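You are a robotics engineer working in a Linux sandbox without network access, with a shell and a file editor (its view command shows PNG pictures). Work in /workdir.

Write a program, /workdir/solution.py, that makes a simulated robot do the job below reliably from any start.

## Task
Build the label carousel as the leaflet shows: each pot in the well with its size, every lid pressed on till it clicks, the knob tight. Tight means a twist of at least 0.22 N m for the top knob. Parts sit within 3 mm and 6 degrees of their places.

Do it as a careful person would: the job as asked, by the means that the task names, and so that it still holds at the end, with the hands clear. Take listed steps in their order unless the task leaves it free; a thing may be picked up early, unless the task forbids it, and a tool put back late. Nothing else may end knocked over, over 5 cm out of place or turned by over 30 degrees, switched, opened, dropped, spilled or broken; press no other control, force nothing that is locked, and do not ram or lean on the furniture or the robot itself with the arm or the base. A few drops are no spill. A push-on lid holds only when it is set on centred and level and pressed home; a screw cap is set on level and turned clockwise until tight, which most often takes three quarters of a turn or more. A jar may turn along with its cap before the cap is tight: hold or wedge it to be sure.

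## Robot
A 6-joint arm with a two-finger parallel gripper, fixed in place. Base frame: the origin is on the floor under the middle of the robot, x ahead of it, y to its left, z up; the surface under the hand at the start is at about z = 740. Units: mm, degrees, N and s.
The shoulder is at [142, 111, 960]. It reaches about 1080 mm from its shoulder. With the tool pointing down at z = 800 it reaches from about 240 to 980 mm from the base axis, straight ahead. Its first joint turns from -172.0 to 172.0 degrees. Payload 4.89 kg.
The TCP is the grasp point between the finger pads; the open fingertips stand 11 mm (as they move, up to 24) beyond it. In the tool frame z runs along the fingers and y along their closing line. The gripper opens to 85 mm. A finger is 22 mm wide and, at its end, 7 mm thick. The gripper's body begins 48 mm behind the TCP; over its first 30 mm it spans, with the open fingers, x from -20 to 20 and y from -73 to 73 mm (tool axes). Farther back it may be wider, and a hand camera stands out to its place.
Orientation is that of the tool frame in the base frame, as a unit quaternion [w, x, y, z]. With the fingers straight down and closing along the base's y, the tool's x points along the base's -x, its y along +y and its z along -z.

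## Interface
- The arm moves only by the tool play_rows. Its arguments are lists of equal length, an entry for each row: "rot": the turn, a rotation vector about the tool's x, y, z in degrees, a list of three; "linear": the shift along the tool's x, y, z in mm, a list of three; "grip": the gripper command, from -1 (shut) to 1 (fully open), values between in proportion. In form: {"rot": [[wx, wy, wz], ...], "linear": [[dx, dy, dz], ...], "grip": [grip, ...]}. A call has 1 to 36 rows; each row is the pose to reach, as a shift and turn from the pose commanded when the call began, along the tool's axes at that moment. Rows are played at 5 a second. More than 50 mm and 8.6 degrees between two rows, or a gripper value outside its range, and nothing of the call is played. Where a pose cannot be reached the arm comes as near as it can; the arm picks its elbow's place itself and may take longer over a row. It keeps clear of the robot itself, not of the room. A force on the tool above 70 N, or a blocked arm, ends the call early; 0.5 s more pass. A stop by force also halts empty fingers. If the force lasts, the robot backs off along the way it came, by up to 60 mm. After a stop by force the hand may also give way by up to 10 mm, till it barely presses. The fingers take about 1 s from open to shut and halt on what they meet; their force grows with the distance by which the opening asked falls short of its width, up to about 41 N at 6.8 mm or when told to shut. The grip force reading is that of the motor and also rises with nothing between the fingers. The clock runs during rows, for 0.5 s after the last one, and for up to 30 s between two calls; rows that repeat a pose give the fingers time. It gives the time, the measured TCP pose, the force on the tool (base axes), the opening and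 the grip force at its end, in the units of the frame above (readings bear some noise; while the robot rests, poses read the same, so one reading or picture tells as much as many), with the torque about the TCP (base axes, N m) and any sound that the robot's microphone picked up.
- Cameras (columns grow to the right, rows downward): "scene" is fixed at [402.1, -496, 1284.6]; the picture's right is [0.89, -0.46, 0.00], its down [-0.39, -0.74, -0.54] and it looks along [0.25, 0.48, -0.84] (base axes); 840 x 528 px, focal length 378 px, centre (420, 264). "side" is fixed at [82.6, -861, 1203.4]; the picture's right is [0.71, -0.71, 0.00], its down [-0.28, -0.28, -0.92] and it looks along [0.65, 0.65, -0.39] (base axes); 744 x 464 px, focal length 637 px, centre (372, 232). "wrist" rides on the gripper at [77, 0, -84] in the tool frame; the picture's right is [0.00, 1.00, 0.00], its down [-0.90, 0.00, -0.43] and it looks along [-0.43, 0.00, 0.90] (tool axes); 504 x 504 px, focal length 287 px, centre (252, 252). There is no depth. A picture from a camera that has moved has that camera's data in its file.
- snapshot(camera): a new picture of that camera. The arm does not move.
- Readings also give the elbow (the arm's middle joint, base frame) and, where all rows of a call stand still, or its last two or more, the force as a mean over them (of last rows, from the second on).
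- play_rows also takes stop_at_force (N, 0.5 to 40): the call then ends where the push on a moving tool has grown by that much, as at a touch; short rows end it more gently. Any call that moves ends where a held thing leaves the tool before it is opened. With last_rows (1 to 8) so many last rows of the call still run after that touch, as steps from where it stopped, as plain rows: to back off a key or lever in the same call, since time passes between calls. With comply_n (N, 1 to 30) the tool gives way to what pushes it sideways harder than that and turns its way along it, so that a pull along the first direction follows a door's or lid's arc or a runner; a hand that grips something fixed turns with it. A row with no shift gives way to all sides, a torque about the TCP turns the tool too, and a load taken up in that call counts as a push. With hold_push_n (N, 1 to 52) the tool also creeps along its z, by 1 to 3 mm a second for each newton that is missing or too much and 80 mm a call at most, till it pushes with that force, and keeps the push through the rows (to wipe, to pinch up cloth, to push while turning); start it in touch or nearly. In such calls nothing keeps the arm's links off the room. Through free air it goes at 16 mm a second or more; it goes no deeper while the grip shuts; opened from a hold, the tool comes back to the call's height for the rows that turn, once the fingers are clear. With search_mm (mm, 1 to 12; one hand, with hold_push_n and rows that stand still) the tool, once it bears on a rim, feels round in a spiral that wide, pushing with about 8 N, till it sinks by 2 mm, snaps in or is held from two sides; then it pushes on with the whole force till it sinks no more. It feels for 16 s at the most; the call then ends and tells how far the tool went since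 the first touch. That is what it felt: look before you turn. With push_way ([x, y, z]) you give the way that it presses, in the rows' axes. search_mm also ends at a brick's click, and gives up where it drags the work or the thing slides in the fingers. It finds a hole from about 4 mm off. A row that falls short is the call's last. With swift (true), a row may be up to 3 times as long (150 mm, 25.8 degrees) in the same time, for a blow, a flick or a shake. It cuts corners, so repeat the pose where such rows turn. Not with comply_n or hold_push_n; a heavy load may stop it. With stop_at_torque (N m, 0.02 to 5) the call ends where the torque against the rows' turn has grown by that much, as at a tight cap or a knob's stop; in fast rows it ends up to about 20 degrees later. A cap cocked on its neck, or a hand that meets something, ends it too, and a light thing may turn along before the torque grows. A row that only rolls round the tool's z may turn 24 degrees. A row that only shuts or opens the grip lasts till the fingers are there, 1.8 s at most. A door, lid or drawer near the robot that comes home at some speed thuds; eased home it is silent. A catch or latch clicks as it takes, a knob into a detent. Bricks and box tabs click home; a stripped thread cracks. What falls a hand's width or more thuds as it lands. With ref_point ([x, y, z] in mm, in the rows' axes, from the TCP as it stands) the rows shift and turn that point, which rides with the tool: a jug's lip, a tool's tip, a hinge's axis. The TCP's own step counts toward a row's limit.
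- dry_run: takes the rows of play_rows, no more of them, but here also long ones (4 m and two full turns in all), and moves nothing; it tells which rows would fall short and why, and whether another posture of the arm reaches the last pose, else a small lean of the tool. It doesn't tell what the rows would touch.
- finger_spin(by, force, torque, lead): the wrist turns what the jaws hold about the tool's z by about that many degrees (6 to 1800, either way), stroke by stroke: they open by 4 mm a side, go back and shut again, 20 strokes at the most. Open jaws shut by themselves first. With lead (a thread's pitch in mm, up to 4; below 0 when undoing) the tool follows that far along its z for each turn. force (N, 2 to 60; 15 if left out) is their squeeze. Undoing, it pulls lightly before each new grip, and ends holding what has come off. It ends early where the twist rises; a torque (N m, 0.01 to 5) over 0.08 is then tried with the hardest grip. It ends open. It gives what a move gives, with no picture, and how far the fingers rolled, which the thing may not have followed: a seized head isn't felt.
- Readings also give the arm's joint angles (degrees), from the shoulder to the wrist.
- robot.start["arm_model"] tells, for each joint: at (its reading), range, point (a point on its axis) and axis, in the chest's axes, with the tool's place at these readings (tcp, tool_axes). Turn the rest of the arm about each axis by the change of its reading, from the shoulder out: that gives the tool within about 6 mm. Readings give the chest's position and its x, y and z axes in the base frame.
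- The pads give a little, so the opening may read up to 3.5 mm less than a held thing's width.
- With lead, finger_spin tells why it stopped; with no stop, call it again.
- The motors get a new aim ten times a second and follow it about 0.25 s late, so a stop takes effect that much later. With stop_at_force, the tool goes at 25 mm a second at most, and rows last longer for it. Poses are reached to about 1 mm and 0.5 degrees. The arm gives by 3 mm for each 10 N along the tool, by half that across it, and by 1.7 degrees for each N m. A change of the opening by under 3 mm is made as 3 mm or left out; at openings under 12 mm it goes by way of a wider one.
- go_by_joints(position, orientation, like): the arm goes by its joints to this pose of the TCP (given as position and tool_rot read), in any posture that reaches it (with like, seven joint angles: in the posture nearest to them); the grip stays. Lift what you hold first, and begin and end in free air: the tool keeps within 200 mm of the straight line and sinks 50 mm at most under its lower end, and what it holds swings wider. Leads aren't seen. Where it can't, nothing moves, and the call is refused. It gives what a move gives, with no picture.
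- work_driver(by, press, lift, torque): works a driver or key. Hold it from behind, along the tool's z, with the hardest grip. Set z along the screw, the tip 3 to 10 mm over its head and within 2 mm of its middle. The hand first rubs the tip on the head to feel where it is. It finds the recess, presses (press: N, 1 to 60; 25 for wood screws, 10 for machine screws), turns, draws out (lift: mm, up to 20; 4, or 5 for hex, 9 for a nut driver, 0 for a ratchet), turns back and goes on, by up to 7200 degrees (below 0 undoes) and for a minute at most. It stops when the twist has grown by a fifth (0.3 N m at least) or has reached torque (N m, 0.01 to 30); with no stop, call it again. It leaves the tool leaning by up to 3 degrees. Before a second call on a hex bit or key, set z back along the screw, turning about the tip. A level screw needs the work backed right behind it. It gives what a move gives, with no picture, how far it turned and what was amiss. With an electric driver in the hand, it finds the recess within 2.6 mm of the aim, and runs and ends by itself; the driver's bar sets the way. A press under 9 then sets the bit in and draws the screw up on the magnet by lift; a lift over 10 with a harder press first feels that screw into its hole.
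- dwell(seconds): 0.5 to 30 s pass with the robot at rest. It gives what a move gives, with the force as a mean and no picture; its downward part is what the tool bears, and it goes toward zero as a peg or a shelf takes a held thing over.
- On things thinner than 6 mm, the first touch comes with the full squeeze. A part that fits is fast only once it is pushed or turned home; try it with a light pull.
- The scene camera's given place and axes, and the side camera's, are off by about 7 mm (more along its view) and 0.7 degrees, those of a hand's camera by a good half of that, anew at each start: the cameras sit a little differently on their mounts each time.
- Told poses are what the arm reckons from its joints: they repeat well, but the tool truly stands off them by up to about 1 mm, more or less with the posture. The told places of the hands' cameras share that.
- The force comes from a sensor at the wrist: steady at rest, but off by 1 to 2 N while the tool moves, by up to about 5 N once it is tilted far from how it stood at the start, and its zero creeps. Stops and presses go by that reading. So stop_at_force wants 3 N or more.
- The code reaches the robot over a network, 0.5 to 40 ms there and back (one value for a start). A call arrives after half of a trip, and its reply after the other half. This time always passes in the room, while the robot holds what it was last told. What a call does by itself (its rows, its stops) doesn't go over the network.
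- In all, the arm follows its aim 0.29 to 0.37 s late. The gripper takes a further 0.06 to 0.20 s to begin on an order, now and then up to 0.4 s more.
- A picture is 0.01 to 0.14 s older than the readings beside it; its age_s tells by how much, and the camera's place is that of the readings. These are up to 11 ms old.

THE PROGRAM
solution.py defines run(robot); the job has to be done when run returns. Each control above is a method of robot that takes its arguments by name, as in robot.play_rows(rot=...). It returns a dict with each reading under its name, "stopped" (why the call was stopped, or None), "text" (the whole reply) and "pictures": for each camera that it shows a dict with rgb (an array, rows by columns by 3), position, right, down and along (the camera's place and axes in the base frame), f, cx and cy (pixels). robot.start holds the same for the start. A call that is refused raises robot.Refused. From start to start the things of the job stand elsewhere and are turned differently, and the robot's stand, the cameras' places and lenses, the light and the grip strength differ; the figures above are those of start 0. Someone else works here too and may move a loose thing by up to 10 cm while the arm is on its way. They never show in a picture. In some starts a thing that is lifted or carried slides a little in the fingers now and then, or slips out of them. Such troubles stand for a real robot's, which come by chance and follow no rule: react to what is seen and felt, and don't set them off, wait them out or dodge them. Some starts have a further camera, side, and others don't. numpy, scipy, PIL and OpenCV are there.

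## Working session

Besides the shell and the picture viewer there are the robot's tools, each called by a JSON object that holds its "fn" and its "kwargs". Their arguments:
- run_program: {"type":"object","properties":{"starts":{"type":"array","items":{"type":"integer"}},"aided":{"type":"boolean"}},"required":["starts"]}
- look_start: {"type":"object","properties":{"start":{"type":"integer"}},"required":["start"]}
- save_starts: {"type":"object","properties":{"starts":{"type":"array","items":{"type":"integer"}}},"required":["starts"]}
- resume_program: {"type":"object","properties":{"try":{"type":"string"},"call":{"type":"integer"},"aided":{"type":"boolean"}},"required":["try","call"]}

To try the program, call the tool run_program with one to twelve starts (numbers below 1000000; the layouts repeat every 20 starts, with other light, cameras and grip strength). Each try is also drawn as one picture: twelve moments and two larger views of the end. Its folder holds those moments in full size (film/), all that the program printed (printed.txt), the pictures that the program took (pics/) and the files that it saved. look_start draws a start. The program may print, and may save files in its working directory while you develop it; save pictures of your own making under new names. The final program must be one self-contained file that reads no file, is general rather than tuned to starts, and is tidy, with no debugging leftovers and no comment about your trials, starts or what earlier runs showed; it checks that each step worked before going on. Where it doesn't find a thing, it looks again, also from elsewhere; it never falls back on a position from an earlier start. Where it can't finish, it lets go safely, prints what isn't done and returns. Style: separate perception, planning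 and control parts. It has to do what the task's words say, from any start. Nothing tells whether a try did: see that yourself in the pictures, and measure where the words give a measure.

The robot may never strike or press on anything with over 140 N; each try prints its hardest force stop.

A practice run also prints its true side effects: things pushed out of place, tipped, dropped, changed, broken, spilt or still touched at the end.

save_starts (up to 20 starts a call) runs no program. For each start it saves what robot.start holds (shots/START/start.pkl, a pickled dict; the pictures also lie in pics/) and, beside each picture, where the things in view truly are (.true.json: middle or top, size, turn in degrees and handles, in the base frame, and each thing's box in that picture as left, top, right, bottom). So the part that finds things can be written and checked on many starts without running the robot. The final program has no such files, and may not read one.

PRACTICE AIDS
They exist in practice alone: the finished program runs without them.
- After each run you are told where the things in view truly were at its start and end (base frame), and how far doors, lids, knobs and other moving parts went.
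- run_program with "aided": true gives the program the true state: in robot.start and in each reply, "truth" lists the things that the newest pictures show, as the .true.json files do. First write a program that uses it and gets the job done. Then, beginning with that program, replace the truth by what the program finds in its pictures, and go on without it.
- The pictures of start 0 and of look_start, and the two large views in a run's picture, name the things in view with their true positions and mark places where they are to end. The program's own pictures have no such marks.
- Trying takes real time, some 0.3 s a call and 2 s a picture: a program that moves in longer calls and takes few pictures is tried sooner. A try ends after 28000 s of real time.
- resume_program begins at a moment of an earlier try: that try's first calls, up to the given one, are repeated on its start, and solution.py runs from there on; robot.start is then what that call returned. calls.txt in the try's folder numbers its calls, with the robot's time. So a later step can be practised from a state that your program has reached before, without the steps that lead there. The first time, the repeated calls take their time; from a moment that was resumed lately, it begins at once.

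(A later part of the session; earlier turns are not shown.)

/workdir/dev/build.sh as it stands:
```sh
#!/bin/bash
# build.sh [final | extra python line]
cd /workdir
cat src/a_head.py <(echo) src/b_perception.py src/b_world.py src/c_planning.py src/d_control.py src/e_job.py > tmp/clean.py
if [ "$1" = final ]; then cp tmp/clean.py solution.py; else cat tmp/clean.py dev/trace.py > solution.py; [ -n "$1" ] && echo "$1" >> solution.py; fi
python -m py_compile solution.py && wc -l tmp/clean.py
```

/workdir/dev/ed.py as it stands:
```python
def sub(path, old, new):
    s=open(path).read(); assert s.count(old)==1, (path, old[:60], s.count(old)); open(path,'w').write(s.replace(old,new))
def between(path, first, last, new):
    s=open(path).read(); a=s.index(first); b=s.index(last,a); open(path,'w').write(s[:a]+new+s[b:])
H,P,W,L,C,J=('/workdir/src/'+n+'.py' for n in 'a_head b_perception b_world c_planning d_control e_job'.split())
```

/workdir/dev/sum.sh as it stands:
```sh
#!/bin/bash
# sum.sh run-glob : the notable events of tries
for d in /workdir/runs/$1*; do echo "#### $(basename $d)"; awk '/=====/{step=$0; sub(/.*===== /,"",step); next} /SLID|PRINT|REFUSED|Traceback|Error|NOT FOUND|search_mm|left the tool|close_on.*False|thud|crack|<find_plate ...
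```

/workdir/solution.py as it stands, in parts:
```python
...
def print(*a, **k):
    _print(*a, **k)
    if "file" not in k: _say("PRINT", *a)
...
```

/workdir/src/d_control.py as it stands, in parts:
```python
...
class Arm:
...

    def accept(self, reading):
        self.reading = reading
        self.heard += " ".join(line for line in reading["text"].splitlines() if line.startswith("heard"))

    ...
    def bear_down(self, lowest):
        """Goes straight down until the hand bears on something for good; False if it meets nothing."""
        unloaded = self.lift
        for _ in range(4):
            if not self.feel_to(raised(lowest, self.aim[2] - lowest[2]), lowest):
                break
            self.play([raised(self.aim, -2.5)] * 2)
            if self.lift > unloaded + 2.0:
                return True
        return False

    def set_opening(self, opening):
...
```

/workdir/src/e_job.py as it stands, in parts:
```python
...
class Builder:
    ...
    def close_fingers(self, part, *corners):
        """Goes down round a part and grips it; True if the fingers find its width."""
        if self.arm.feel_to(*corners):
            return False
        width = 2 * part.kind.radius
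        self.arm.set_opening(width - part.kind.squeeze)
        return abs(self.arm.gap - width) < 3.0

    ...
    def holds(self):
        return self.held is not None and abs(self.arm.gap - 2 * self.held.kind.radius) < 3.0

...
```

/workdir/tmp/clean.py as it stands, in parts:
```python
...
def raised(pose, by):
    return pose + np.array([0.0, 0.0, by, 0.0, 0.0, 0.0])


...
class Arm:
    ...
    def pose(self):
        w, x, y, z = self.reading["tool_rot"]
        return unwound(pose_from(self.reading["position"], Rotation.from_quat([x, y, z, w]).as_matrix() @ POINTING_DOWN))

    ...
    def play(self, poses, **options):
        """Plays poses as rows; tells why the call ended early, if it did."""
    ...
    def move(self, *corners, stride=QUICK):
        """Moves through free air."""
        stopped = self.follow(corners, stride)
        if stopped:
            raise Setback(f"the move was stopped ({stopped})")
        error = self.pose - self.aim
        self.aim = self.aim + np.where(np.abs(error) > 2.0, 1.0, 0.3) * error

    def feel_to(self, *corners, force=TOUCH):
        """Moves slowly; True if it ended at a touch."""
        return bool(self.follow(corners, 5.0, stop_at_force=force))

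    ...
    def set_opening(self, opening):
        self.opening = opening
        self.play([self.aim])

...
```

{"fn": "run_program", "kwargs": {"starts": [25,26,27,28,29,30,31,32]}}

```text
start 25: the program ran to its end; ended at 733 s after 374 calls; force stops 0; side effects: none; picture: runs/015_start25/film.png
truly, at the start (base frame, mm): carousel foot middle [375.0, 503.0, 804.0], turned -2.0 degrees; upper tier middle [382.0, 715.0, 762.0], turned 2.0 degrees; label pot middle [132.0, 534.0, 762.0], turned -22.0 degrees; label pot middle [209.0, 449.0, 762.0], turned 11.0 degrees; label pot middle [55.0, 619.0, 762.0], turned -4.0 degrees; label pot middle [45.0, 459.0, 762.0], turned -22.0 degrees; label pot middle [137.0, 614.0, 762.0], turned -8.0 degrees; label pot middle [127.0, 454.0, 762.0], turned 11.0 degrees; label pot middle [214.0, 529.0, 762.0], turned -19.0 degrees; label pot middle [50.0, 539.0, 762.0], turned 19.0 degrees; collar middle [550.0, 449.0, 748.0], turned 3.0 degrees; pot lid middle [632.0, 453.0, 749.0], turned -87.0 degrees; pot lid middle [714.0, 456.0, 749.0], turned -87.0 degrees; pot lid middle [546.0, 529.0, 749.0], turned -87.0 degrees; pot lid middle [628.0, 533.0, 749.0], turned -87.0 degrees; pot lid middle [710.0, 536.0, 749.0], turned -87.0 degrees
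truly, at the end (base frame, mm): carousel foot middle [375.0, 503.0, 804.0], turned -2.0 degrees; upper tier middle [375.0, 503.0, 828.0], turned -2.0 degrees; label pot middle [335.0, 466.0, 772.0], turned -22.0 degrees; label pot middle [414.0, 463.0, 772.0], turned 10.0 degrees; label pot middle [417.0, 542.0, 772.0], turned -4.0 degrees; label pot middle [338.0, 545.0, 772.0], turned -22.0 degrees; label pot middle [335.0, 466.0, 828.0], turned -8.0 degrees; label pot middle [413.0, 463.0, 828.0], turned 11.0 degrees; label pot middle [417.0, 542.0, 828.0], turned -17.0 degrees; label pot middle [337.0, 544.0, 828.0], turned 19.0 degrees; collar middle [375.0, 503.0, 854.0], turned 3.0 degrees; pot lid middle [414.0, 463.0, 788.0], turned -87.0 degrees; pot lid middle [417.0, 542.0, 844.0], turned -101.0 degrees; pot lid middle [417.0, 542.0, 788.0], turned -57.0 degrees; pot lid middle [335.0, 466.0, 788.0], turned -87.0 degrees; pot lid middle [337.0, 544.0, 844.0], turned -88.0 degrees
The carousel is built.
clock 733.0 calls 374 cpu 22

start 26: the program ran to its end; ended at 787 s after 413 calls; force stops 0; side effects: none; picture: runs/015_start26/film.png
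truly, at the start (base frame, mm): carousel foot middle [588.0, -389.0, 804.0], turned -86.0 degrees; upper tier middle [807.0, -370.0, 762.0], turned -88.0 degrees; label pot middle [655.0, -135.0, 762.0], turned -109.0 degrees; label pot middle [575.0, -217.0, 762.0], turned -75.0 degrees; label pot middle [735.0, -53.0, 762.0], turned -90.0 degrees; label pot middle [575.0, -53.0, 762.0], turned -108.0 degrees; label pot middle [735.0, -135.0, 762.0], turned -94.0 degrees; label pot middle [575.0, -135.0, 762.0], turned -75.0 degrees; label pot middle [655.0, -217.0, 762.0], turned -106.0 degrees; label pot middle [655.0, -53.0, 762.0], turned -67.0 degrees; collar middle [575.0, -543.0, 748.0], turned -90.0 degrees; pot lid middle [575.0, -625.0, 749.0], turned 180.0 degrees; pot lid middle [575.0, -707.0, 749.0], turned 180.0 degrees; pot lid middle [655.0, -543.0, 749.0], turned 180.0 degrees; pot lid middle [655.0, -625.0, 749.0], turned 180.0 degrees; pot lid middle [655.0, -707.0, 749.0], turned 180.0 degrees
truly, at the end (base frame, mm): carousel foot middle [588.0, -388.0, 804.0], turned -87.0 degrees; upper tier middle [588.0, -389.0, 828.0], turned -87.0 degrees; label pot middle [546.0, -352.0, 772.0], turned -110.0 degrees; label pot middle [551.0, -431.0, 772.0], turned -76.0 degrees; label pot middle [629.0, -426.0, 772.0], turned -95.0 degrees; label pot middle [625.0, -347.0, 772.0], turned -109.0 degrees; label pot middle [547.0, -352.0, 828.0], turned -95.0 degrees; label pot middle [551.0, -430.0, 828.0], turned -76.0 degrees; label pot middle [630.0, -427.0, 828.0], turned -105.0 degrees; label pot middle [626.0, -347.0, 828.0], turned -67.0 degrees; collar middle [589.0, -388.0, 854.0], turned -90.0 degrees; pot lid middle [551.0, -431.0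, 788.0], turned 179.0 degrees; pot lid middle [630.0, -427.0, 844.0], turned 173.0 degrees; pot lid middle [629.0, -426.0, 788.0], turned 157.0 degrees; pot lid middle [625.0, -347.0, 788.0], turned 179.0 degrees; pot lid middle [626.0, -347.0, 844.0], turned -179.0 degrees
The carousel is built.
clock 787.1 calls 413 cpu 22

start 27: the program ran to its end; ended at 748 s after 373 calls; force stops 0; side effects: none; picture: runs/015_start27/film.png
truly, at the start (base frame, mm): carousel foot middle [335.0, 506.0, 804.0], turned 4.0 degrees; upper tier middle [334.0, 726.0, 762.0], turned -6.0 degrees; label pot middle [85.0, 555.0, 762.0], turned -19.0 degrees; label pot middle [167.0, 475.0, 762.0], turned 15.0 degrees; label pot middle [3.0, 635.0, 762.0], turned 0.0 degrees; label pot middle [3.0, 475.0, 762.0], turned -18.0 degrees; label pot middle [85.0, 635.0, 762.0], turned -4.0 degrees; label pot middle [85.0, 475.0, 762.0], turned 15.0 degrees; label pot middle [167.0, 555.0, 762.0], turned -16.0 degrees; label pot middle [3.0, 555.0, 762.0], turned 23.0 degrees; collar middle [493.0, 475.0, 748.0], turned 0.0 degrees; pot lid middle [575.0, 475.0, 749.0], turned -90.0 degrees; pot lid middle [657.0, 475.0, 749.0], turned -90.0 degrees; pot lid middle [493.0, 555.0, 749.0], turned -90.0 degrees; pot lid middle [575.0, 555.0, 749.0], turned -90.0 degrees; pot lid middle [657.0, 555.0, 749.0], turned -90.0 degrees
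truly, at the end (base frame, mm): carousel foot middle [335.0, 506.0, 804.0], turned 5.0 degrees; upper tier middle [335.0, 506.0, 828.0], turned 5.0 degrees; label pot middle [299.0, 464.0, 772.0], turned -18.0 degrees; label pot middle [376.0, 470.0, 772.0], turned 15.0 degrees; label pot middle [371.0, 549.0, 772.0], turned 0.0 degrees; label pot middle [291.0, 543.0, 772.0], turned -18.0 degrees; label pot middle [298.0, 464.0, 828.0], turned -5.0 degrees; label pot middle [378.0, 471.0, 828.0], turned 15.0 degrees; label pot middle [371.0, 550.0, 828.0], turned -15.0 degrees; label pot middle [292.0, 543.0, 828.0], turned 22.0 degrees; collar middle [335.0, 506.0, 854.0], turned 0.0 degrees; pot lid middle [371.0, 549.0, 788.0], turned -90.0 degrees; pot lid middle [299.0, 464.0, 788.0], turned -120.0 degrees; pot lid middle [376.0, 470.0, 788.0], turned -112.0 degrees; pot lid middle [291.0, 543.0, 788.0], turned -90.0 degrees; pot lid middle [378.0, 471.0, 844.0], turned -88.0 degrees
The carousel is built.
clock 748.4 calls 373 cpu 20

start 28: the program ran to its end; ended at 771 s after 412 calls; force stops 0; side effects: none; picture: runs/015_start28/film.png
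truly, at the start (base frame, mm): carousel foot middle [427.0, 539.0, 804.0], turned 2.0 degrees; upper tier middle [429.0, 751.0, 762.0], turned 4.0 degrees; label pot middle [185.0, 605.0, 762.0], turned -19.0 degrees; label pot middle [267.0, 525.0, 762.0], turned 15.0 degrees; label pot middle [103.0, 685.0, 762.0], turned 0.0 degrees; label pot middle [103.0, 525.0, 762.0], turned -18.0 degrees; label pot middle [185.0, 685.0, 762.0], turned -4.0 degrees; label pot middle [185.0, 525.0, 762.0], turned 15.0 degrees; label pot middle [267.0, 605.0, 762.0], turned -16.0 degrees; label pot middle [103.0, 605.0, 762.0], turned 23.0 degrees; collar middle [587.0, 527.0, 748.0], turned -4.0 degrees; pot lid middle [669.0, 521.0, 749.0], turned -94.0 degrees; pot lid middle [750.0, 516.0, 749.0], turned -94.0 degrees; pot lid middle [592.0, 607.0, 749.0], turned -94.0 degrees; pot lid middle [674.0, 601.0, 749.0], turned -94.0 degrees; pot lid middle [756.0, 596.0, 749.0], turned -94.0 degrees
truly, at the end (base frame, mm): carousel foot middle [428.0, 539.0, 804.0], turned 2.0 degrees; upper tier middle [428.0, 539.0, 828.0], turned 2.0 degrees; label pot middle [390.0, 499.0, 772.0], turned -21.0 degrees; label pot middle [469.0, 502.0, 772.0], turned 14.0 degrees; label pot middle [467.0, 580.0, 772.0], turned 0.0 degrees; label pot middle [387.0, 579.0, 772.0], turned -18.0 degrees; label pot middle [390.0, 499.0, 828.0], turned -4.0 degrees; label pot middle [468.0, 502.0, 828.0], turned 12.0 degrees; label pot middle [467.0, 580.0, 828.0], turned -16.0 degrees; label pot middle [387.0, 579.0, 828.0], turned 23.0 degrees; collar middle [428.0, 539.0, 854.0], turned -4.0 degrees; pot lid middle [467.0, 580.0, 789.0], turned -94.0 degrees; pot lid middle [390.0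, 499.0, 788.0], turned -125.0 degrees; pot lid middle [469.0, 502.0, 788.0], turned -124.0 degrees; pot lid middle [387.0, 579.0, 788.0], turned -94.0 degrees; pot lid middle [468.0, 502.0, 844.0], turned -92.0 degrees
The carousel is built.
clock 771.2 calls 412 cpu 23

start 29: the program ran to its end; ended at 804 s after 427 calls; force stops 0; side effects: none; picture: runs/015_start29/film.png
truly, at the start (base frame, mm): carousel foot middle [591.0, -375.0, 804.0], turned -87.0 degrees; upper tier middle [841.0, -379.0, 762.0], turned -84.0 degrees; label pot middle [655.0, -135.0, 762.0], turned -109.0 degrees; label pot middle [575.0, -217.0, 762.0], turned -75.0 degrees; label pot middle [735.0, -53.0, 762.0], turned -90.0 degrees; label pot middle [575.0, -53.0, 762.0], turned -108.0 degrees; label pot middle [735.0, -135.0, 762.0], turned -94.0 degrees; label pot middle [575.0, -135.0, 762.0], turned -75.0 degrees; label pot middle [655.0, -217.0, 762.0], turned -106.0 degrees; label pot middle [655.0, -53.0, 762.0], turned -67.0 degrees; collar middle [575.0, -543.0, 748.0], turned -90.0 degrees; pot lid middle [575.0, -625.0, 749.0], turned 180.0 degrees; pot lid middle [575.0, -707.0, 749.0], turned 180.0 degrees; pot lid middle [655.0, -543.0, 749.0], turned 180.0 degrees; pot lid middle [655.0, -625.0, 749.0], turned 180.0 degrees; pot lid middle [655.0, -707.0, 749.0], turned 180.0 degrees
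truly, at the end (base frame, mm): carousel foot middle [592.0, -375.0, 804.0], turned -87.0 degrees; upper tier middle [591.0, -375.0, 828.0], turned -87.0 degrees; label pot middle [550.0, -338.0, 772.0], turned -109.0 degrees; label pot middle [555.0, -417.0, 772.0], turned -76.0 degrees; label pot middle [633.0, -413.0, 772.0], turned -90.0 degrees; label pot middle [629.0, -333.0, 772.0], turned -110.0 degrees; label pot middle [550.0, -338.0, 828.0], turned -94.0 degrees; label pot middle [555.0, -416.0, 828.0], turned -76.0 degrees; label pot middle [633.0, -413.0, 828.0], turned -107.0 degrees; label pot middle [628.0, -334.0, 828.0], turned -67.0 degrees; collar middle [591.0, -375.0, 854.0], turned -88.0 degrees; pot lid middle [555.0, -417.0, 788.0], turned 179.0 degrees; pot lid middle [633.0, -413.0, 844.0], turned -171.0 degrees; pot lid middle [633.0, -413.0, 788.0], turned 127.0 degrees; pot lid middle [629.0, -333.0, 788.0], turned 179.0 degrees; pot lid middle [628.0, -334.0, 844.0], turned -177.0 degrees
lid of the pink pot: the lid has slipped out
The carousel is built.
clock 804.1 calls 427 cpu 24

start 30: the program ran to its end; ended at 738 s after 387 calls; force stops 0; side effects: none; picture: runs/015_start30/film.png
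truly, at the start (base frame, mm): carousel foot middle [437.0, 496.0, 804.0], turned 1.0 degrees; upper tier middle [430.0, 725.0, 762.0], turned 1.0 degrees; label pot middle [186.0, 553.0, 762.0], turned -17.0 degrees; label pot middle [271.0, 476.0, 762.0], turned 17.0 degrees; label pot middle [102.0, 630.0, 762.0], turned 2.0 degrees; label pot middle [107.0, 470.0, 762.0], turned -16.0 degrees; label pot middle [183.0, 633.0, 762.0], turned -2.0 degrees; label pot middle [189.0, 473.0, 762.0], turned 17.0 degrees; label pot middle [268.0, 556.0, 762.0], turned -14.0 degrees; label pot middle [104.0, 550.0, 762.0], turned 25.0 degrees; collar middle [593.0, 475.0, 748.0], turned 0.0 degrees; pot lid middle [675.0, 475.0, 749.0], turned -90.0 degrees; pot lid middle [757.0, 475.0, 749.0], turned -90.0 degrees; pot lid middle [593.0, 555.0, 749.0], turned -90.0 degrees; pot lid middle [675.0, 555.0, 749.0], turned -90.0 degrees; pot lid middle [757.0, 555.0, 749.0], turned -90.0 degrees
truly, at the end (base frame, mm): carousel foot middle [437.0, 496.0, 804.0], turned 0.0 degrees; upper tier middle [437.0, 495.0, 828.0], turned 0.0 degrees; label pot middle [397.0, 456.0, 772.0], turned -16.0 degrees; label pot middle [476.0, 456.0, 772.0], turned 16.0 degrees; label pot middle [475.0, 535.0, 772.0], turned 1.0 degrees; label pot middle [397.0, 535.0, 772.0], turned -49.0 degrees; label pot middle [397.0, 454.0, 828.0], turned -3.0 degrees; label pot middle [477.0, 457.0, 828.0], turned 16.0 degrees; label pot middle [477.0, 536.0, 828.0], turned -13.0 degrees; label pot middle [397.0, 536.0, 828.0], turned 25.0 degrees; collar middle [437.0, 496.0, 854.0], turned -3.0 degrees; pot lid middle [476.0, 456.0, 788.0], turned -90.0 degrees; pot lid middle [477.0,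 536.0, 845.0], turned -98.0 degrees; pot lid middle [475.0, 535.0, 788.0], turned -61.0 degrees; pot lid middle [397.0, 535.0, 788.0], turned -90.0 degrees; pot lid middle [397.0, 536.0, 844.0], turned -90.0 degrees
The carousel is built.
clock 738.4 calls 387 cpu 21

start 31: the program ran to its end; ended at 704 s after 378 calls; force stops 0; side effects: none; picture: runs/015_start31/film.png
truly, at the start (base frame, mm): carousel foot middle [617.0, -167.0, 804.0], turned -90.0 degrees; upper tier middle [820.0, -181.0, 762.0], turned -93.0 degrees; label pot middle [655.0, 65.0, 762.0], turned -109.0 degrees; label pot middle [575.0, -17.0, 762.0], turned -75.0 degrees; label pot middle [735.0, 147.0, 762.0], turned -90.0 degrees; label pot middle [575.0, 147.0, 762.0], turned -108.0 degrees; label pot middle [735.0, 65.0, 762.0], turned -94.0 degrees; label pot middle [575.0, 65.0, 762.0], turned -75.0 degrees; label pot middle [655.0, -17.0, 762.0], turned -106.0 degrees; label pot middle [655.0, 147.0, 762.0], turned -67.0 degrees; collar middle [575.0, -343.0, 748.0], turned -90.0 degrees; pot lid middle [575.0, -425.0, 749.0], turned 180.0 degrees; pot lid middle [575.0, -507.0, 749.0], turned 180.0 degrees; pot lid middle [655.0, -343.0, 749.0], turned 180.0 degrees; pot lid middle [655.0, -425.0, 749.0], turned 180.0 degrees; pot lid middle [655.0, -507.0, 749.0], turned 180.0 degrees
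truly, at the end (base frame, mm): carousel foot middle [617.0, -167.0, 804.0], turned -90.0 degrees; upper tier middle [617.0, -167.0, 828.0], turned -90.0 degrees; label pot middle [579.0, -128.0, 772.0], turned -109.0 degrees; label pot middle [579.0, -207.0, 772.0], turned -76.0 degrees; label pot middle [657.0, -207.0, 772.0], turned -90.0 degrees; label pot middle [658.0, -127.0, 772.0], turned -108.0 degrees; label pot middle [578.0, -127.0, 828.0], turned -94.0 degrees; label pot middle [578.0, -207.0, 828.0], turned -74.0 degrees; label pot middle [658.0, -206.0, 828.0], turned -105.0 degrees; label pot middle [658.0, -127.0, 828.0], turned -67.0 degrees; collar middle [617.0, -167.0, 854.0], turned -90.0 degrees; pot lid middle [657.0, -207.0, 788.0], turned 180.0 degrees; pot lid middle [658.0, -127.0, 788.0], turned 150.0 degrees; pot lid middle [579.0, -207.0, 788.0], turned -150.0 degrees; pot lid middle [579.0, -128.0, 788.0], turned 180.0 degrees; pot lid middle [578.0, -207.0, 844.0], turned -180.0 degrees
The carousel is built.
clock 703.7 calls 378 cpu 22

start 32: the program ran to its end; ended at 757 s after 387 calls; force stops 0; side effects: none; picture: runs/015_start32/film.png
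truly, at the start (base frame, mm): carousel foot middle [539.0, -387.0, 804.0], turned -87.0 degrees; upper tier middle [756.0, -375.0, 762.0], turned -91.0 degrees; label pot middle [605.0, -135.0, 762.0], turned -109.0 degrees; label pot middle [525.0, -217.0, 762.0], turned -75.0 degrees; label pot middle [685.0, -53.0, 762.0], turned -90.0 degrees; label pot middle [525.0, -53.0, 762.0], turned -108.0 degrees; label pot middle [685.0, -135.0, 762.0], turned -94.0 degrees; label pot middle [525.0, -135.0, 762.0], turned -75.0 degrees; label pot middle [605.0, -217.0, 762.0], turned -106.0 degrees; label pot middle [605.0, -53.0, 762.0], turned -67.0 degrees; collar middle [525.0, -543.0, 748.0], turned -90.0 degrees; pot lid middle [525.0, -625.0, 749.0], turned 180.0 degrees; pot lid middle [525.0, -707.0, 749.0], turned 180.0 degrees; pot lid middle [605.0, -543.0, 749.0], turned 180.0 degrees; pot lid middle [605.0, -625.0, 749.0], turned 180.0 degrees; pot lid middle [605.0, -707.0, 749.0], turned 180.0 degrees
truly, at the end (base frame, mm): carousel foot middle [539.0, -387.0, 804.0], turned -87.0 degrees; upper tier middle [539.0, -387.0, 828.0], turned -87.0 degrees; label pot middle [497.0, -351.0, 772.0], turned -109.0 degrees; label pot middle [502.0, -429.0, 772.0], turned -76.0 degrees; label pot middle [581.0, -425.0, 772.0], turned -90.0 degrees; label pot middle [576.0, -346.0, 772.0], turned -108.0 degrees; label pot middle [497.0, -349.0, 828.0], turned -94.0 degrees; label pot middle [502.0, -428.0, 828.0], turned -76.0 degrees; label pot middle [581.0, -425.0, 828.0], turned -106.0 degrees; label pot middle [577.0, -345.0, 828.0], turned -67.0 degrees; collar middle [539.0, -387.0, 854.0], turned -91.0 degrees; pot lid middle [502.0, -429.0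, 788.0], turned -180.0 degrees; pot lid middle [581.0, -425.0, 844.0], turned 172.0 degrees; pot lid middle [581.0, -425.0, 788.0], turned 150.0 degrees; pot lid middle [497.0, -351.0, 788.0], turned 180.0 degrees; pot lid middle [577.0, -345.0, 844.0], turned -178.0 degrees
The carousel is built.
clock 756.6 calls 387 cpu 21
```

```bash
cd /workdir; dev/sum.sh 015 150 | grep -v "finding the parts.*find_plate"
```

```text
#### 015_start25
lid of the orange pot: [373  731.6] PRINT The carousel is built.
1.3 1.2 1.3 1.2 0.2 1.6 1.5 1.9 1.8 
clock 733.0 calls 374 cpu 22
#### 015_start26
blue pot: [ 36   63.0] check_hold SLID hold [ -0.6  -0.6 -35.7  -0.   -0.1  -0.7] (0.0s)
purple pot: [251  550.6] check_hold SLID hold [ -0.2  -0.5 -35.8  -0.    0.   -0.8] (0.0s)
lid of the orange pot: [412  785.7] PRINT The carousel is built.
0.9 0.9 0.8 0.6 -0.2 1.2 1.3 1.3 1.2 
clock 787.1 calls 413 cpu 22
#### 015_start27
purple pot: [247  557.3] check_hold SLID hold [ -0.1  -0.4 -35.3  -0.    0.2  -0.8] (0.0s)
lid of the orange pot: [372  747.0] PRINT The carousel is built.
1.2 1.2 1.1 1.1 -0.1 1.5 0.8 1.1 1.7 
clock 748.4 calls 373 cpu 20
#### 015_start28
purple pot: [250  538.8] check_hold SLID hold [ -1.3   0.7 -35.7  -0.    0.   -0.7] (0.0s)
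lid of the orange pot: [411  769.8] PRINT The carousel is built.
0.9 0.7 0.7 0.7 -0.3 1.3 1.1 1.2 1.4 
clock 771.2 calls 412 cpu 23
#### 015_start29
purple pot: [253  553.5] check_hold SLID hold [ -0.4  -0.4 -41.2   0.    0.1  -0.6] (0.0s)
lid of the pink pot: [300  622.8] PRINT lid of the pink pot: the lid has slipped out
lid of the teal pot: [378  734.5] check_hold SLID hold [ -0.4  -0.5 -26.5   0.   -0.1   1.1] (0.0s)
lid of the orange pot: [426  802.7] PRINT The carousel is built.
0.7 0.7 0.5 0.6 -0.7 0.9 1.1 1.1 1.1 
clock 804.1 calls 427 cpu 24
#### 015_start30
lid of the orange pot: [386  737.1] PRINT The carousel is built.
0.9 1.0 0.9 0.9 -0.2 1.4 1.7 1.2 1.4 
clock 738.4 calls 387 cpu 21
#### 015_start31
purple pot: [251  524.1] check_hold SLID hold [ -0.6   0.3 -35.   -0.    0.1  -1. ] (0.0s)
lid of the orange pot: [377  702.5] PRINT The carousel is built.
0.9 -0.3 1.0 0.7 0.0 1.4 1.4 1.3 1.3 
clock 703.7 calls 378 cpu 22
#### 015_start32
purple pot: [247  544.7] check_hold SLID hold [ -1.    0.6 -35.6   0.    0.   -0.7] (0.0s)
lid of the orange pot: [386  755.2] PRINT The carousel is built.
1.2 1.2 1.1 1.2 0.0 1.6 1.7 1.6 1.6 
clock 756.6 calls 387 cpu 21
```

```bash
cd /workdir; awk '/===== lid of the pink/,/===== lid of the purple/' runs/015_start29/log.txt | grep -v " snap w" | sed -n 8,24p | cut -c1-330; grep -h "hold_push_n': [2-5]" runs/015_start28/log.txt runs/015_start30/log.txt | cut -c1-150; grep -h "fing n0" runs/015_start2[5-8]/log.txt | cut -c70-260
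```

```text
[295  613.3] fit <measure> pics[295] [ 573.7 -707.   743.8    0.     0.     0. ] d[0.  0.1 0.  0.  0.  0. ] s0.99 (0.0s)
[296  615.9]   play n9 {'stop_at_force': 4.0} [ 573.9 -706.9  766.6  -42.1   -0.1    0.1] F [0.81, 0.46, -0.17] Tz 0.0 gap 63.5 0.0
[297  617.4]   play n1  [ 573.9 -706.9  766.7  -42.1   -0.1    0.1] F [0.9, 0.4, 0.12] Tz 0.0 gap 51.7 18.0
[298  617.4] fit <close_on> pics[298] [ 573.3 -707.1  743.8    0.     0.     0. ] d[-0.3 -0.1  0.   0.   0.   0. ] s0.95 (0.0s)
[298  617.4] fit <pose_in_hand> pics[298] [ -0.7  -0.6 -22.9   0.    0.1  -0. ] d[-0.1 -0.   0.1  0.   0.  -0.1] s0.98 (0.0s)
[298  617.4] close_on lid True hold [ -0.6  -0.5 -23.    0.    0.1   0.1] (0.0s)
[299  622.8]   play n20  [ 633.5 -413.7  880.9  -41.9   -0.3    0.1] F [0.68, 0.35, -0.85] Tz 0.01 gap 50.0 19.9
[300  622.8] PRINT lid of the pink pot: the lid has slipped out
[301  625.6]   play n10  [ 532.4 -378.   975.4    3.2    0.1    0.1] F [0.13, 0.54, -0.04] Tz 0.0 gap 84.8 0.0
[302  625.6] fit <track_carousel> pics[302] [ 589.7 -375.8  805.3    2.6    0.     0. ] d[-0.8 -0.4  0.  -0.3  0.   0. ] s0.79 (0.0s)
[303  627.8]   play n7  [ 584.9 -416.7  890.7    3.2    0.5    0.1] F [-0.76, 0.96, 2.8] Tz 0.06 gap 85.1 1.6
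[304  627.8] update unsure: lid (0.2s)
[304  627.8] search lid [ 632.  -413.   839.3    0.    -0.1   -0.5] levels 9 (1.9s)
[304  627.8] plan_grasp lid at [ 632.  -413.   839.3    0.    -0.1   -0.5] -> [ 631.8 -413.   862.4  -42.    -0.1   -0.5] open 63.0 room 8.2 (0.1s)
[305  633.1]   play n12  [ 631.6 -413.4  883.3  -42.2   -0.2   -0.6] F [0.51, 0.35, -0.64] Tz 0.01 gap 63.2 0.0
[306  633.1] fit <measure> pics[304, 306] [ 632.1 -413.1  839.2    0.    -0.8   -0.6] d[ 0.1 -0.  -0.   0.  -0.8 -0.1] s0.94 (0.0s)
[306  633.1] fit <measure> pics[304, 306] [ 632.  -413.   839.2    0.     0.     0. ] d[-0.1  0.   0.   0.   0.   0. ] s0.94 (0.0s)
[105  165.9]   play n6 {'hold_push_n': 28.0} [465.7 579.3 816.8  91.5   0.3  -0.2] F [-3.43, -3.73, 22.02] Tz 0.02 gap 0.0 24.4
[126  195.8]   play n6 {'hold_push_n': 28.0} [467.6 500.7 814.9  91.8  -0.2  -0.2] F [-3.22, -2.73, 21.57] Tz 0.0 gap 0.0 25.5 heard: snap
[147  226.3]   play n6 {'hold_push_n': 28.0} [385.9 578.1 815.   91.8  -0.1  -0.4] F [-3.27, -4.3, 21.55] Tz 0.01 gap 0.0 24.9 heard: snap
[169  258.7]   play n6 {'hold_push_n': 28.0} [389.  499.2 815.   91.6  -0.2  -0.3] F [-3.27, -3.25, 21.96] Tz 0.01 gap 0.0 25.1 heard: snap
[216  327.9]   play n8 {'hold_push_n': 4} [427.2 539.  889.8 -58.5   0.    0. ] F [0.5, -3.6, 3.8] Tz 0.04 gap 34.1 34.0
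[306  620.9]   play n6 {'hold_push_n': 28.0} [465.4 579.6 871.4  46.8   0.2  -0.3] F [-3.58, -3.52, 21.44] Tz 0.0 gap 0.0 25.2 heard: snap
[339  667.5]   play n6 {'hold_push_n': 28.0} [467.6 501.  871.4 136.7   0.1  -0.3] F [-3.43, -3.5, 21.73] Tz 0.02 gap 0.0 25.0 heard: snap
[373  715.1]   play n6 {'hold_push_n': 28.0} [386.4 577.8 871.4 136.7   0.3   0. ] F [-2.92, -4.31, 21.64] Tz 0.0 gap 0.0 24.6 heard: snap
[407  765.2]   play n6 {'hold_push_n': 28.0} [388.2 497.8 871.5  46.8   0.2  -0.3] F [-3.37, -3.34, 22.15] Tz -0.01 gap 0.0 25.4 heard: snap
[104  161.7]   play n6 {'hold_push_n': 28.0} [475.1 536.9 815.4  90.6   0.1  -0.7] F [-2.62, -2.46, 21.43] Tz 0.03 gap 0.0 20.5 heard: snap
[125  190.7]   play n6 {'hold_push_n': 28.0} [476.7 456.7 815.5  90.6   0.2   0. ] F [-3.33, -2.55, 22.01] Tz 0.01 gap 0.0 19.8 heard: snap
[146  220.5]   play n6 {'hold_push_n': 28.0} [397.  535.1 815.8  90.6   0.2  -0.1] F [-3.2, -3.21, 22.13] Tz 0.03 gap 0.0 19.9 heard: snap
[168  251.4]   play n6 {'hold_push_n': 28.0} [397.3 456.  815.4  90.6   0.3   0. ] F [-2.52, -2.78, 21.52] Tz 0.04 gap 0.0 20.4 heard: snap
[216  319.6]   play n8 {'hold_push_n': 4} [436.  495.1 889.5 -59.3  -0.1  -0.1] F [0.2, -0.2, 3.5] Tz 0.07 gap 32.7 27.1
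[304  618.7]   play n6 {'hold_push_n': 28.0} [475.2 536.1 873.3  45.6  -0.1  -0. ] F [-4.33, -3.69, 22.97] Tz 0.01 gap 0.0 19.9
[326  650.4]   play n6 {'hold_push_n': 28.0} [475.9 457.5 873.4 135.8  -0.   -0.4] F [-3.8, -2.44, 22.67] Tz 0.04 gap 0.0 19.6
[348  683.6]   play n6 {'hold_push_n': 28.0} [396.3 535.  871.7 135.3   0.4  -0.3] F [-2.81, -3.78, 22.2] Tz 0.02 gap 0.0 19.9 heard: snap
[382  732.6]   play n6 {'hold_push_n': 28.0} [396.6 454.7 871.7  45.5   0.2   0.1] F [-3.3, -2.82, 22.39] Tz 0.02 gap 0.0 20.6 heard: snap
': 1.25} [375.  503.2 888.2 -61.3  -0.1  -0.5] F [-0.57, 0.54, -0.05] Tz 0.02 gap 48.8 0.0 fingers rolled: 720.0 strokes: 5
': 1.25} [375.  503.3 885.2 -60.7  -0.1  -0.2] F [-0.45, -0.06, 0.11] Tz 0.02 gap 48.8 0.0 fingers rolled: 720.0 strokes: 5
': 1.25} [375.2 503.2 883.6  54.    0.2  -0.2] F [-1.48, 0.51, -0.45] Tz 0.01 gap 49.1 0.0 fingers rolled: 591.0 strokes: 6 stopped: the twist at the wrist rose to the torque asked for
': 1.25} [ 589.1 -387.9  888.8 -146.3    0.1    0.1] F [-0.36, 0.98, 0.09] Tz 0.01 gap 50.0 0.1 fingers rolled: 720.0 strokes: 5
': 1.25} [ 588.2 -388.6  886.2 -145.9    0.2    0.8] F [0.2, 0.76, 0.09] Tz 0.01 gap 49.2 0.0 fingers rolled: 720.0 strokes: 5
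': 1.25} [ 588.2 -387.8  885.4  -46.3    0.7    0.7] F [-0.15, 1.31, 0.02] Tz 0.0 gap 50.0 0.0 fingers rolled: 610.0 strokes: 6 stopped: the twist at the wrist rose to the torque asked for
': 1.25} [334.8 506.5 888.7 -55.4  -0.6   0.3] F [0.11, -0.13, -0.71] Tz 0.0 gap 50.4 0.0 fingers rolled: 720.0 strokes: 5
': 1.25} [334.8 506.1 886.2 -55.3  -0.4   0.6] F [-0.21, -0.17, -0.94] Tz 0.01 gap 50.1 0.1 fingers rolled: 720.0 strokes: 5
': 1.25} [335.3 506.3 884.7  26.3  -0.2   0.5] F [-0.02, 0.28, -0.62] Tz 0.01 gap 50.1 0.0 fingers rolled: 665.0 strokes: 6 stopped: the twist at the wrist rose to the torque asked for
': 1.25} [425.8 539.3 888.2 -58.4   0.4   0.2] F [-0.1, -0.25, 0.0] Tz 0.0 gap 50.7 0.1 fingers rolled: 720.0 strokes: 5
': 1.25} [427.  539.3 886.5 -58.3   0.3   0.1] F [-0.09, -0.16, -0.1] Tz 0.0 gap 50.7 0.0 fingers rolled: 720.0 strokes: 5
': 1.25} [426.4 539.7 884.8 -46.4   0.2  -0.5] F [-0.14, 0.2, -0.06] Tz -0.01 gap 50.4 0.0 fingers rolled: 535.0 strokes: 5 stopped: the twist at the wrist rose to the torque asked for
```

```bash
cd /workdir; awk '/===== lid of the blue/,/===== lid of the green/' runs/015_start28/log.txt | grep -v " snap w" | tail -n 16 | sed 's/the force on the tool changed.*got/TOUCH/' | cut -c1-230; awk '/===== lid of the pink/,/===== lid of the teal/' runs/015_start30/log.txt | grep -E "heard|hold_push|height_over|touch_top" | sed 's/the force on the tool changed.*got/TOUCH/' | cut -c1-230; echo; grep -h "heard" runs/01[2-5]*/log.txt | grep -v hold_push | sed 's/the force on the tool changed.*got/TOUCH/' | cut -c1-200
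```

```text
[ 97  153.4] fit <track_carousel> pics[97] [426.3 538.6 739.5  91.5   0.    0. ] d[-0.3 -0.4  0.  -0.1  0.   0. ] s0.51 (0.0s)
[ 98  155.6]   play n10 {'stop_at_force': 4.0} [465.8 579.3 807.3  91.5   0.2   0. ] F [0.2, 0.4, 1.8] Tz 0.0 gap 52.5 26.9 stopped in row 8: TOUCH
[ 99  156.7]   play n2  [466.  579.4 807.2  91.5   0.2   0. ] F [-0.6, -0.9, 6.8] Tz 0.01 gap 52.5 26.5
[ 99  156.7] height_over 1.1 off [ 0.1 -0.2] (0.0s)
[100  158.3]   play n1  [465.9 579.4 807.3  91.5   0.2   0. ] F [-0.05, 0.07, 0.44] Tz 0.0 gap 63.7 0.0 heard: snap
[101  159.6]   play n3  [466.2 579.6 824.   91.5   0.2   0. ] F [-0.14, -0.01, -0.33] Tz -0.01 gap 63.7 0.0
[102  160.9]   play n3  [465.2 578.8 828.   91.5   0.2   0. ] F [-0.08, 0.21, -0.63] Tz -0.02 gap 63.7 0.0
[103  162.5]   play n1  [465.2 578.8 828.   91.5   0.2   0. ] F [-0.02, 0.29, -0.71] Tz -0.01 gap 0.0 28.3
[104  164.0]   play n6 {'stop_at_force': 4.0} [465.4 578.9 817.4  91.5   0.2   0. ] F [0.5, 0.2, 1.3] Tz 0.01 gap 0.0 24.7 stopped in row 5: TOUCH
[104  164.0] touch_top 0.9 (0.0s)
[105  165.9]   play n6 {'hold_push_n': 28.0} [465.7 579.3 816.8  91.5   0.3  -0.2] F [-3.43, -3.73, 22.02] Tz 0.02 gap 0.0 24.4
[106  167.0]   play n2  [465.7 579.4 817.2  91.5   0.3  -0.2] F [1.1, 0.7, 7.3] Tz 0.02 gap 0.0 24.6
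[107  168.2]   play n3  [465.6 579.2 828.7  91.5   0.2   0. ] F [0.13, 0.01, -0.1] Tz -0.03 gap 0.0 27.7
[108  170.5]   play n8  [427.9 481.2 909.1  91.5  -0.2   0.1] F [-0.32, -0.22, 0.04] Tz 0.0 gap 85.3 0.1
[109  170.5] fit <track_carousel> pics[109] [426.5 538.4 739.5  91.6   0.    0. ] d[-0.  -0.5  0.  -0.   0.   0. ] s0.75 (0.0s)
[109  170.5] ===== lid of the green pot
[298  609.8] height_over 1.6 off [0.6 0.5] (0.0s)
[299  611.2]   play n1  [476.4 536.7 863.5  45.5   0.2  -0.2] F [0.09, -0.25, 1.01] Tz 0.01 gap 63.1 0.1 heard: snap
[303  616.9] touch_top 1.4 (0.0s)
[304  618.7]   play n6 {'hold_push_n': 28.0} [475.2 536.1 873.3  45.6  -0.1  -0. ] F [-4.33, -3.69, 22.97] Tz 0.01 gap 0.0 19.9
[320  641.2] height_over 1.6 off [ 0.3 -0.3] (0.0s)
[321  642.9]   play n1  [476.  457.6 863.5 135.7  -0.2  -0.2] F [0.14, -0.38, 1.36] Tz 0.03 gap 63.5 0.1 heard: snap
[325  648.6] touch_top 1.7 (0.0s)
[326  650.4]   play n6 {'hold_push_n': 28.0} [475.9 457.5 873.4 135.8  -0.   -0.4] F [-3.8, -2.44, 22.67] Tz 0.04 gap 0.0 19.6

[337  680.2]   play n1  [ 537.2 -424.9  863.9   45.8    0.2    0.3] F [0.31, 0.02, -0.3] Tz 0.02 gap 63.6 0.0 heard: snap
[181  270.7]   play n10 {'stop_at_force': 4.0} [ 548.6 -228.8  806.7    2.1    0.1    0.1] F [-0.4, 0.1, -0.9] Tz 0.02 gap 52.8 34.3 heard: snap stopped in row 8: TOUCH
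[323  672.0]   play n6 {'stop_at_force': 4.0} [377.8 470.7 873.1 139.7   0.1  -0.1] F [-0.6, 0.1, -0.3] Tz 0.02 gap 0.0 27.6 heard: snap stopped in row 5: TOUCH
[345  706.2]   play n6 {'stop_at_force': 4.0} [292.7 543.  873.4 139.5  -0.1   0.1] F [-0.1, 0.1, -0.3] Tz 0.01 gap 0.0 32.1 heard: snap stopped in row 5: TOUCH
[100  158.3]   play n1  [465.9 579.4 807.3  91.5   0.2   0. ] F [-0.05, 0.07, 0.44] Tz 0.0 gap 63.7 0.0 heard: snap
[299  611.2]   play n1  [476.4 536.7 863.5  45.5   0.2  -0.2] F [0.09, -0.25, 1.01] Tz 0.01 gap 63.1 0.1 heard: snap
[321  642.9]   play n1  [476.  457.6 863.5 135.7  -0.2  -0.2] F [0.14, -0.38, 1.36] Tz 0.03 gap 63.5 0.1 heard: snap
[119  176.3]   play n10 {'stop_at_force': 4.0} [ 578.2 -207.   807.5    0.3   -0.2    0.1] F [-0.6, 0.4, -0.9] Tz 0.0 gap 52.8 21.9 heard: snap stopped in row 8: TOUCH
```

```bash
cd /workdir; sed -n 98,108p runs/015_start28/calls.txt | cut -c1-200; cat tmp/clean.py > solution.py; cat >> solution.py <<'EOF'

def run(robot):
    np.set_printoptions(precision=1, suppress=True)
    arm = Arm(robot); arm.opening = 0.0
    def say(t): print(t, arm.pose[:3], arm.reading.get("mean force", arm.reading["wrist_force"]), arm.gap, arm.heard, arm.reading["stopped"])
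    say("start")
    arm.play([raised(arm.aim, 6.0)] * 3); arm.aim = arm.pose; say("up")
    arm.feel_to(raised(arm.aim, -12.0)); say("touch")
    for f in (28, 40, 52):
        arm.play([arm.aim] * 10, hold_push_n=f); say(f); arm.aim = arm.pose
    arm.play([raised(arm.aim, 12.0)] * 3); arm.aim = arm.pose
    arm.move(raised(arm.aim, 8.0))
    arm.set_opening(63.0)
    g = arm.aim.copy(); g[2] = 806.0
    arm.feel_to(g); arm.set_opening(46.5); say("grip")
    robot.snapshot(camera="wrist")
    arm.move(raised(arm.aim, 30.0), stride=8); say("lifted")
    robot.snapshot(camera="wrist")
EOF
```

```text
98 155.6 s play_rows
99 156.7 s play_rows
100 158.3 s play_rows
101 159.6 s play_rows
102 160.9 s play_rows
103 162.5 s play_rows
104 164.0 s play_rows
105 165.9 s play_rows
106 167.0 s play_rows
107 168.2 s play_rows
108 170.5 s play_rows
```

{"fn": "resume_program", "kwargs": {"try": "015_start28", "call": 106}}

```text
start 28: the program ran to its end; ended at 188 s after 13 calls; force stops 0; side effects: pot lid is still touched; picture: runs/016_start28/film.png
truly, at the start (base frame, mm): carousel foot middle [427.0, 539.0, 804.0], turned 2.0 degrees; upper tier middle [429.0, 751.0, 762.0], turned 4.0 degrees; label pot middle [185.0, 605.0, 762.0], turned -19.0 degrees; label pot middle [267.0, 525.0, 762.0], turned 15.0 degrees; label pot middle [103.0, 685.0, 762.0], turned 0.0 degrees; label pot middle [103.0, 525.0, 762.0], turned -18.0 degrees; label pot middle [185.0, 685.0, 762.0], turned -4.0 degrees; label pot middle [185.0, 525.0, 762.0], turned 15.0 degrees; label pot middle [267.0, 605.0, 762.0], turned -16.0 degrees; label pot middle [103.0, 605.0, 762.0], turned 23.0 degrees; collar middle [587.0, 527.0, 748.0], turned -4.0 degrees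; pot lid middle [669.0, 521.0, 749.0], turned -94.0 degrees; pot lid middle [750.0, 516.0, 749.0], turned -94.0 degrees; pot lid middle [592.0, 607.0, 749.0], turned -94.0 degrees; pot lid middle [674.0, 601.0, 749.0], turned -94.0 degrees; pot lid middle [756.0, 596.0, 749.0], turned -94.0 degrees
truly, at the end (base frame, mm): carousel foot middle [428.0, 539.0, 804.0], turned 2.0 degrees; upper tier middle [429.0, 751.0, 762.0], turned 4.0 degrees; label pot middle [390.0, 499.0, 772.0], turned -19.0 degrees; label pot middle [468.0, 500.0, 772.0], turned 14.0 degrees; label pot middle [466.0, 581.0, 802.0], turned -1.0 degrees; label pot middle [387.0, 578.0, 772.0], turned -19.0 degrees; label pot middle [185.0, 685.0, 762.0], turned -4.0 degrees; label pot middle [185.0, 525.0, 762.0], turned 15.0 degrees; label pot middle [267.0, 605.0, 762.0], turned -16.0 degrees; label pot middle [103.0, 605.0, 762.0], turned 23.0 degrees; collar middle [587.0, 527.0, 748.0], turned -4.0 degrees; pot lid middle [466.0, 581.0, 819.0], turned -94.0 degrees; pot lid middle [750.0, 516.0, 749.0], turned -94.0 degrees; pot lid middle [592.0, 607.0, 749.0], turned -94.0 degrees; pot lid middle [674.0, 601.0, 749.0], turned -94.0 degrees; pot lid middle [756.0, 596.0, 749.0], turned -94.0 degrees
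start [465.7 579.5 817.1] [1.1, 0.7, 7.3] 0.0  None
up [465.6 579.3 819.9] [0.17, 0.11, 0.09] 0.0  None
touch [465.9 579.4 817.4] [0.1, 0.3, 0.7] 0.0  stopped in row 3: the force on the tool changed by as much as was asked; the commanded pose now lies on the row's line, as far along as the tool got
28 [465.9 579.6 816.9] [-3.24, -2.93, 23.91] 0.0  None
40 [465.5 579.8 816.6] [-5.24, -4.95, 38.61] 0.0  None
52 [465.5 579.8 816.5] [-7.66, -7.32, 50.69] 0.0  None
grip [465.3 579.2 800.6] [-0.02, 0.23, 0.26] 52.5  None
lifted [465.3 579.2 830.1] [0.02, -0.21, -0.45] 52.5  None
```

```bash
cd /workdir; python - <<'EOF'
exec(open('/workdir/dev/ed.py').read())
sub(C,'''            if self.lift > unloaded + 2.0:
                return True
''','''            if self.lift > unloaded + 2.0:
                self.play([raised(self.aim, 2.3)])
                return True
''')
sub(C,'''    def accept(self''','''    def grips(self, width):
        """Whether the fingers have halted on something about that wide."""
        return self.opening + 1.3 < self.gap < width + 3.0 and self.gap > width - 5.5

    def accept(self''')
sub(J,'return abs(self.arm.gap - width) < 3.0','return self.arm.grips(width)')
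sub(J,'return self.held is not None and abs(self.arm.gap - 2 * self.held.kind.radius) < 3.0','return self.held is not None and self.arm.grips(2 * self.held.kind.radius)')
EOF
dev/build.sh; grep -h -B8 "close_on.*True" runs/015*/log.txt | awk '/play n1 /{for(i=1;i<=NF;i++) if($i=="gap") g=$(i+1)} /close_on.*True/{k=$0; sub(/.*close_on /,"",k); sub(/ True.*/,"",k); sub(/.* pot/,"pot",k); a[k]=a[k]" "g} END{for(k in a) print k, a[k]}' | python3 -c "
import sys
for l in sys.stdin:
    w=l.split(); v=sorted(map(float,w[1:])); print(w[0],v[0],v[len(v)//2],v[-1])"
```

```text
1367 tmp/clean.py
tier 26.2 26.5 26.9
lid 50.8 52.4 52.9
pot 45.1 45.9 46.1
knob 33.8 34.0 34.1
collar 26.7 26.8 27.0
```

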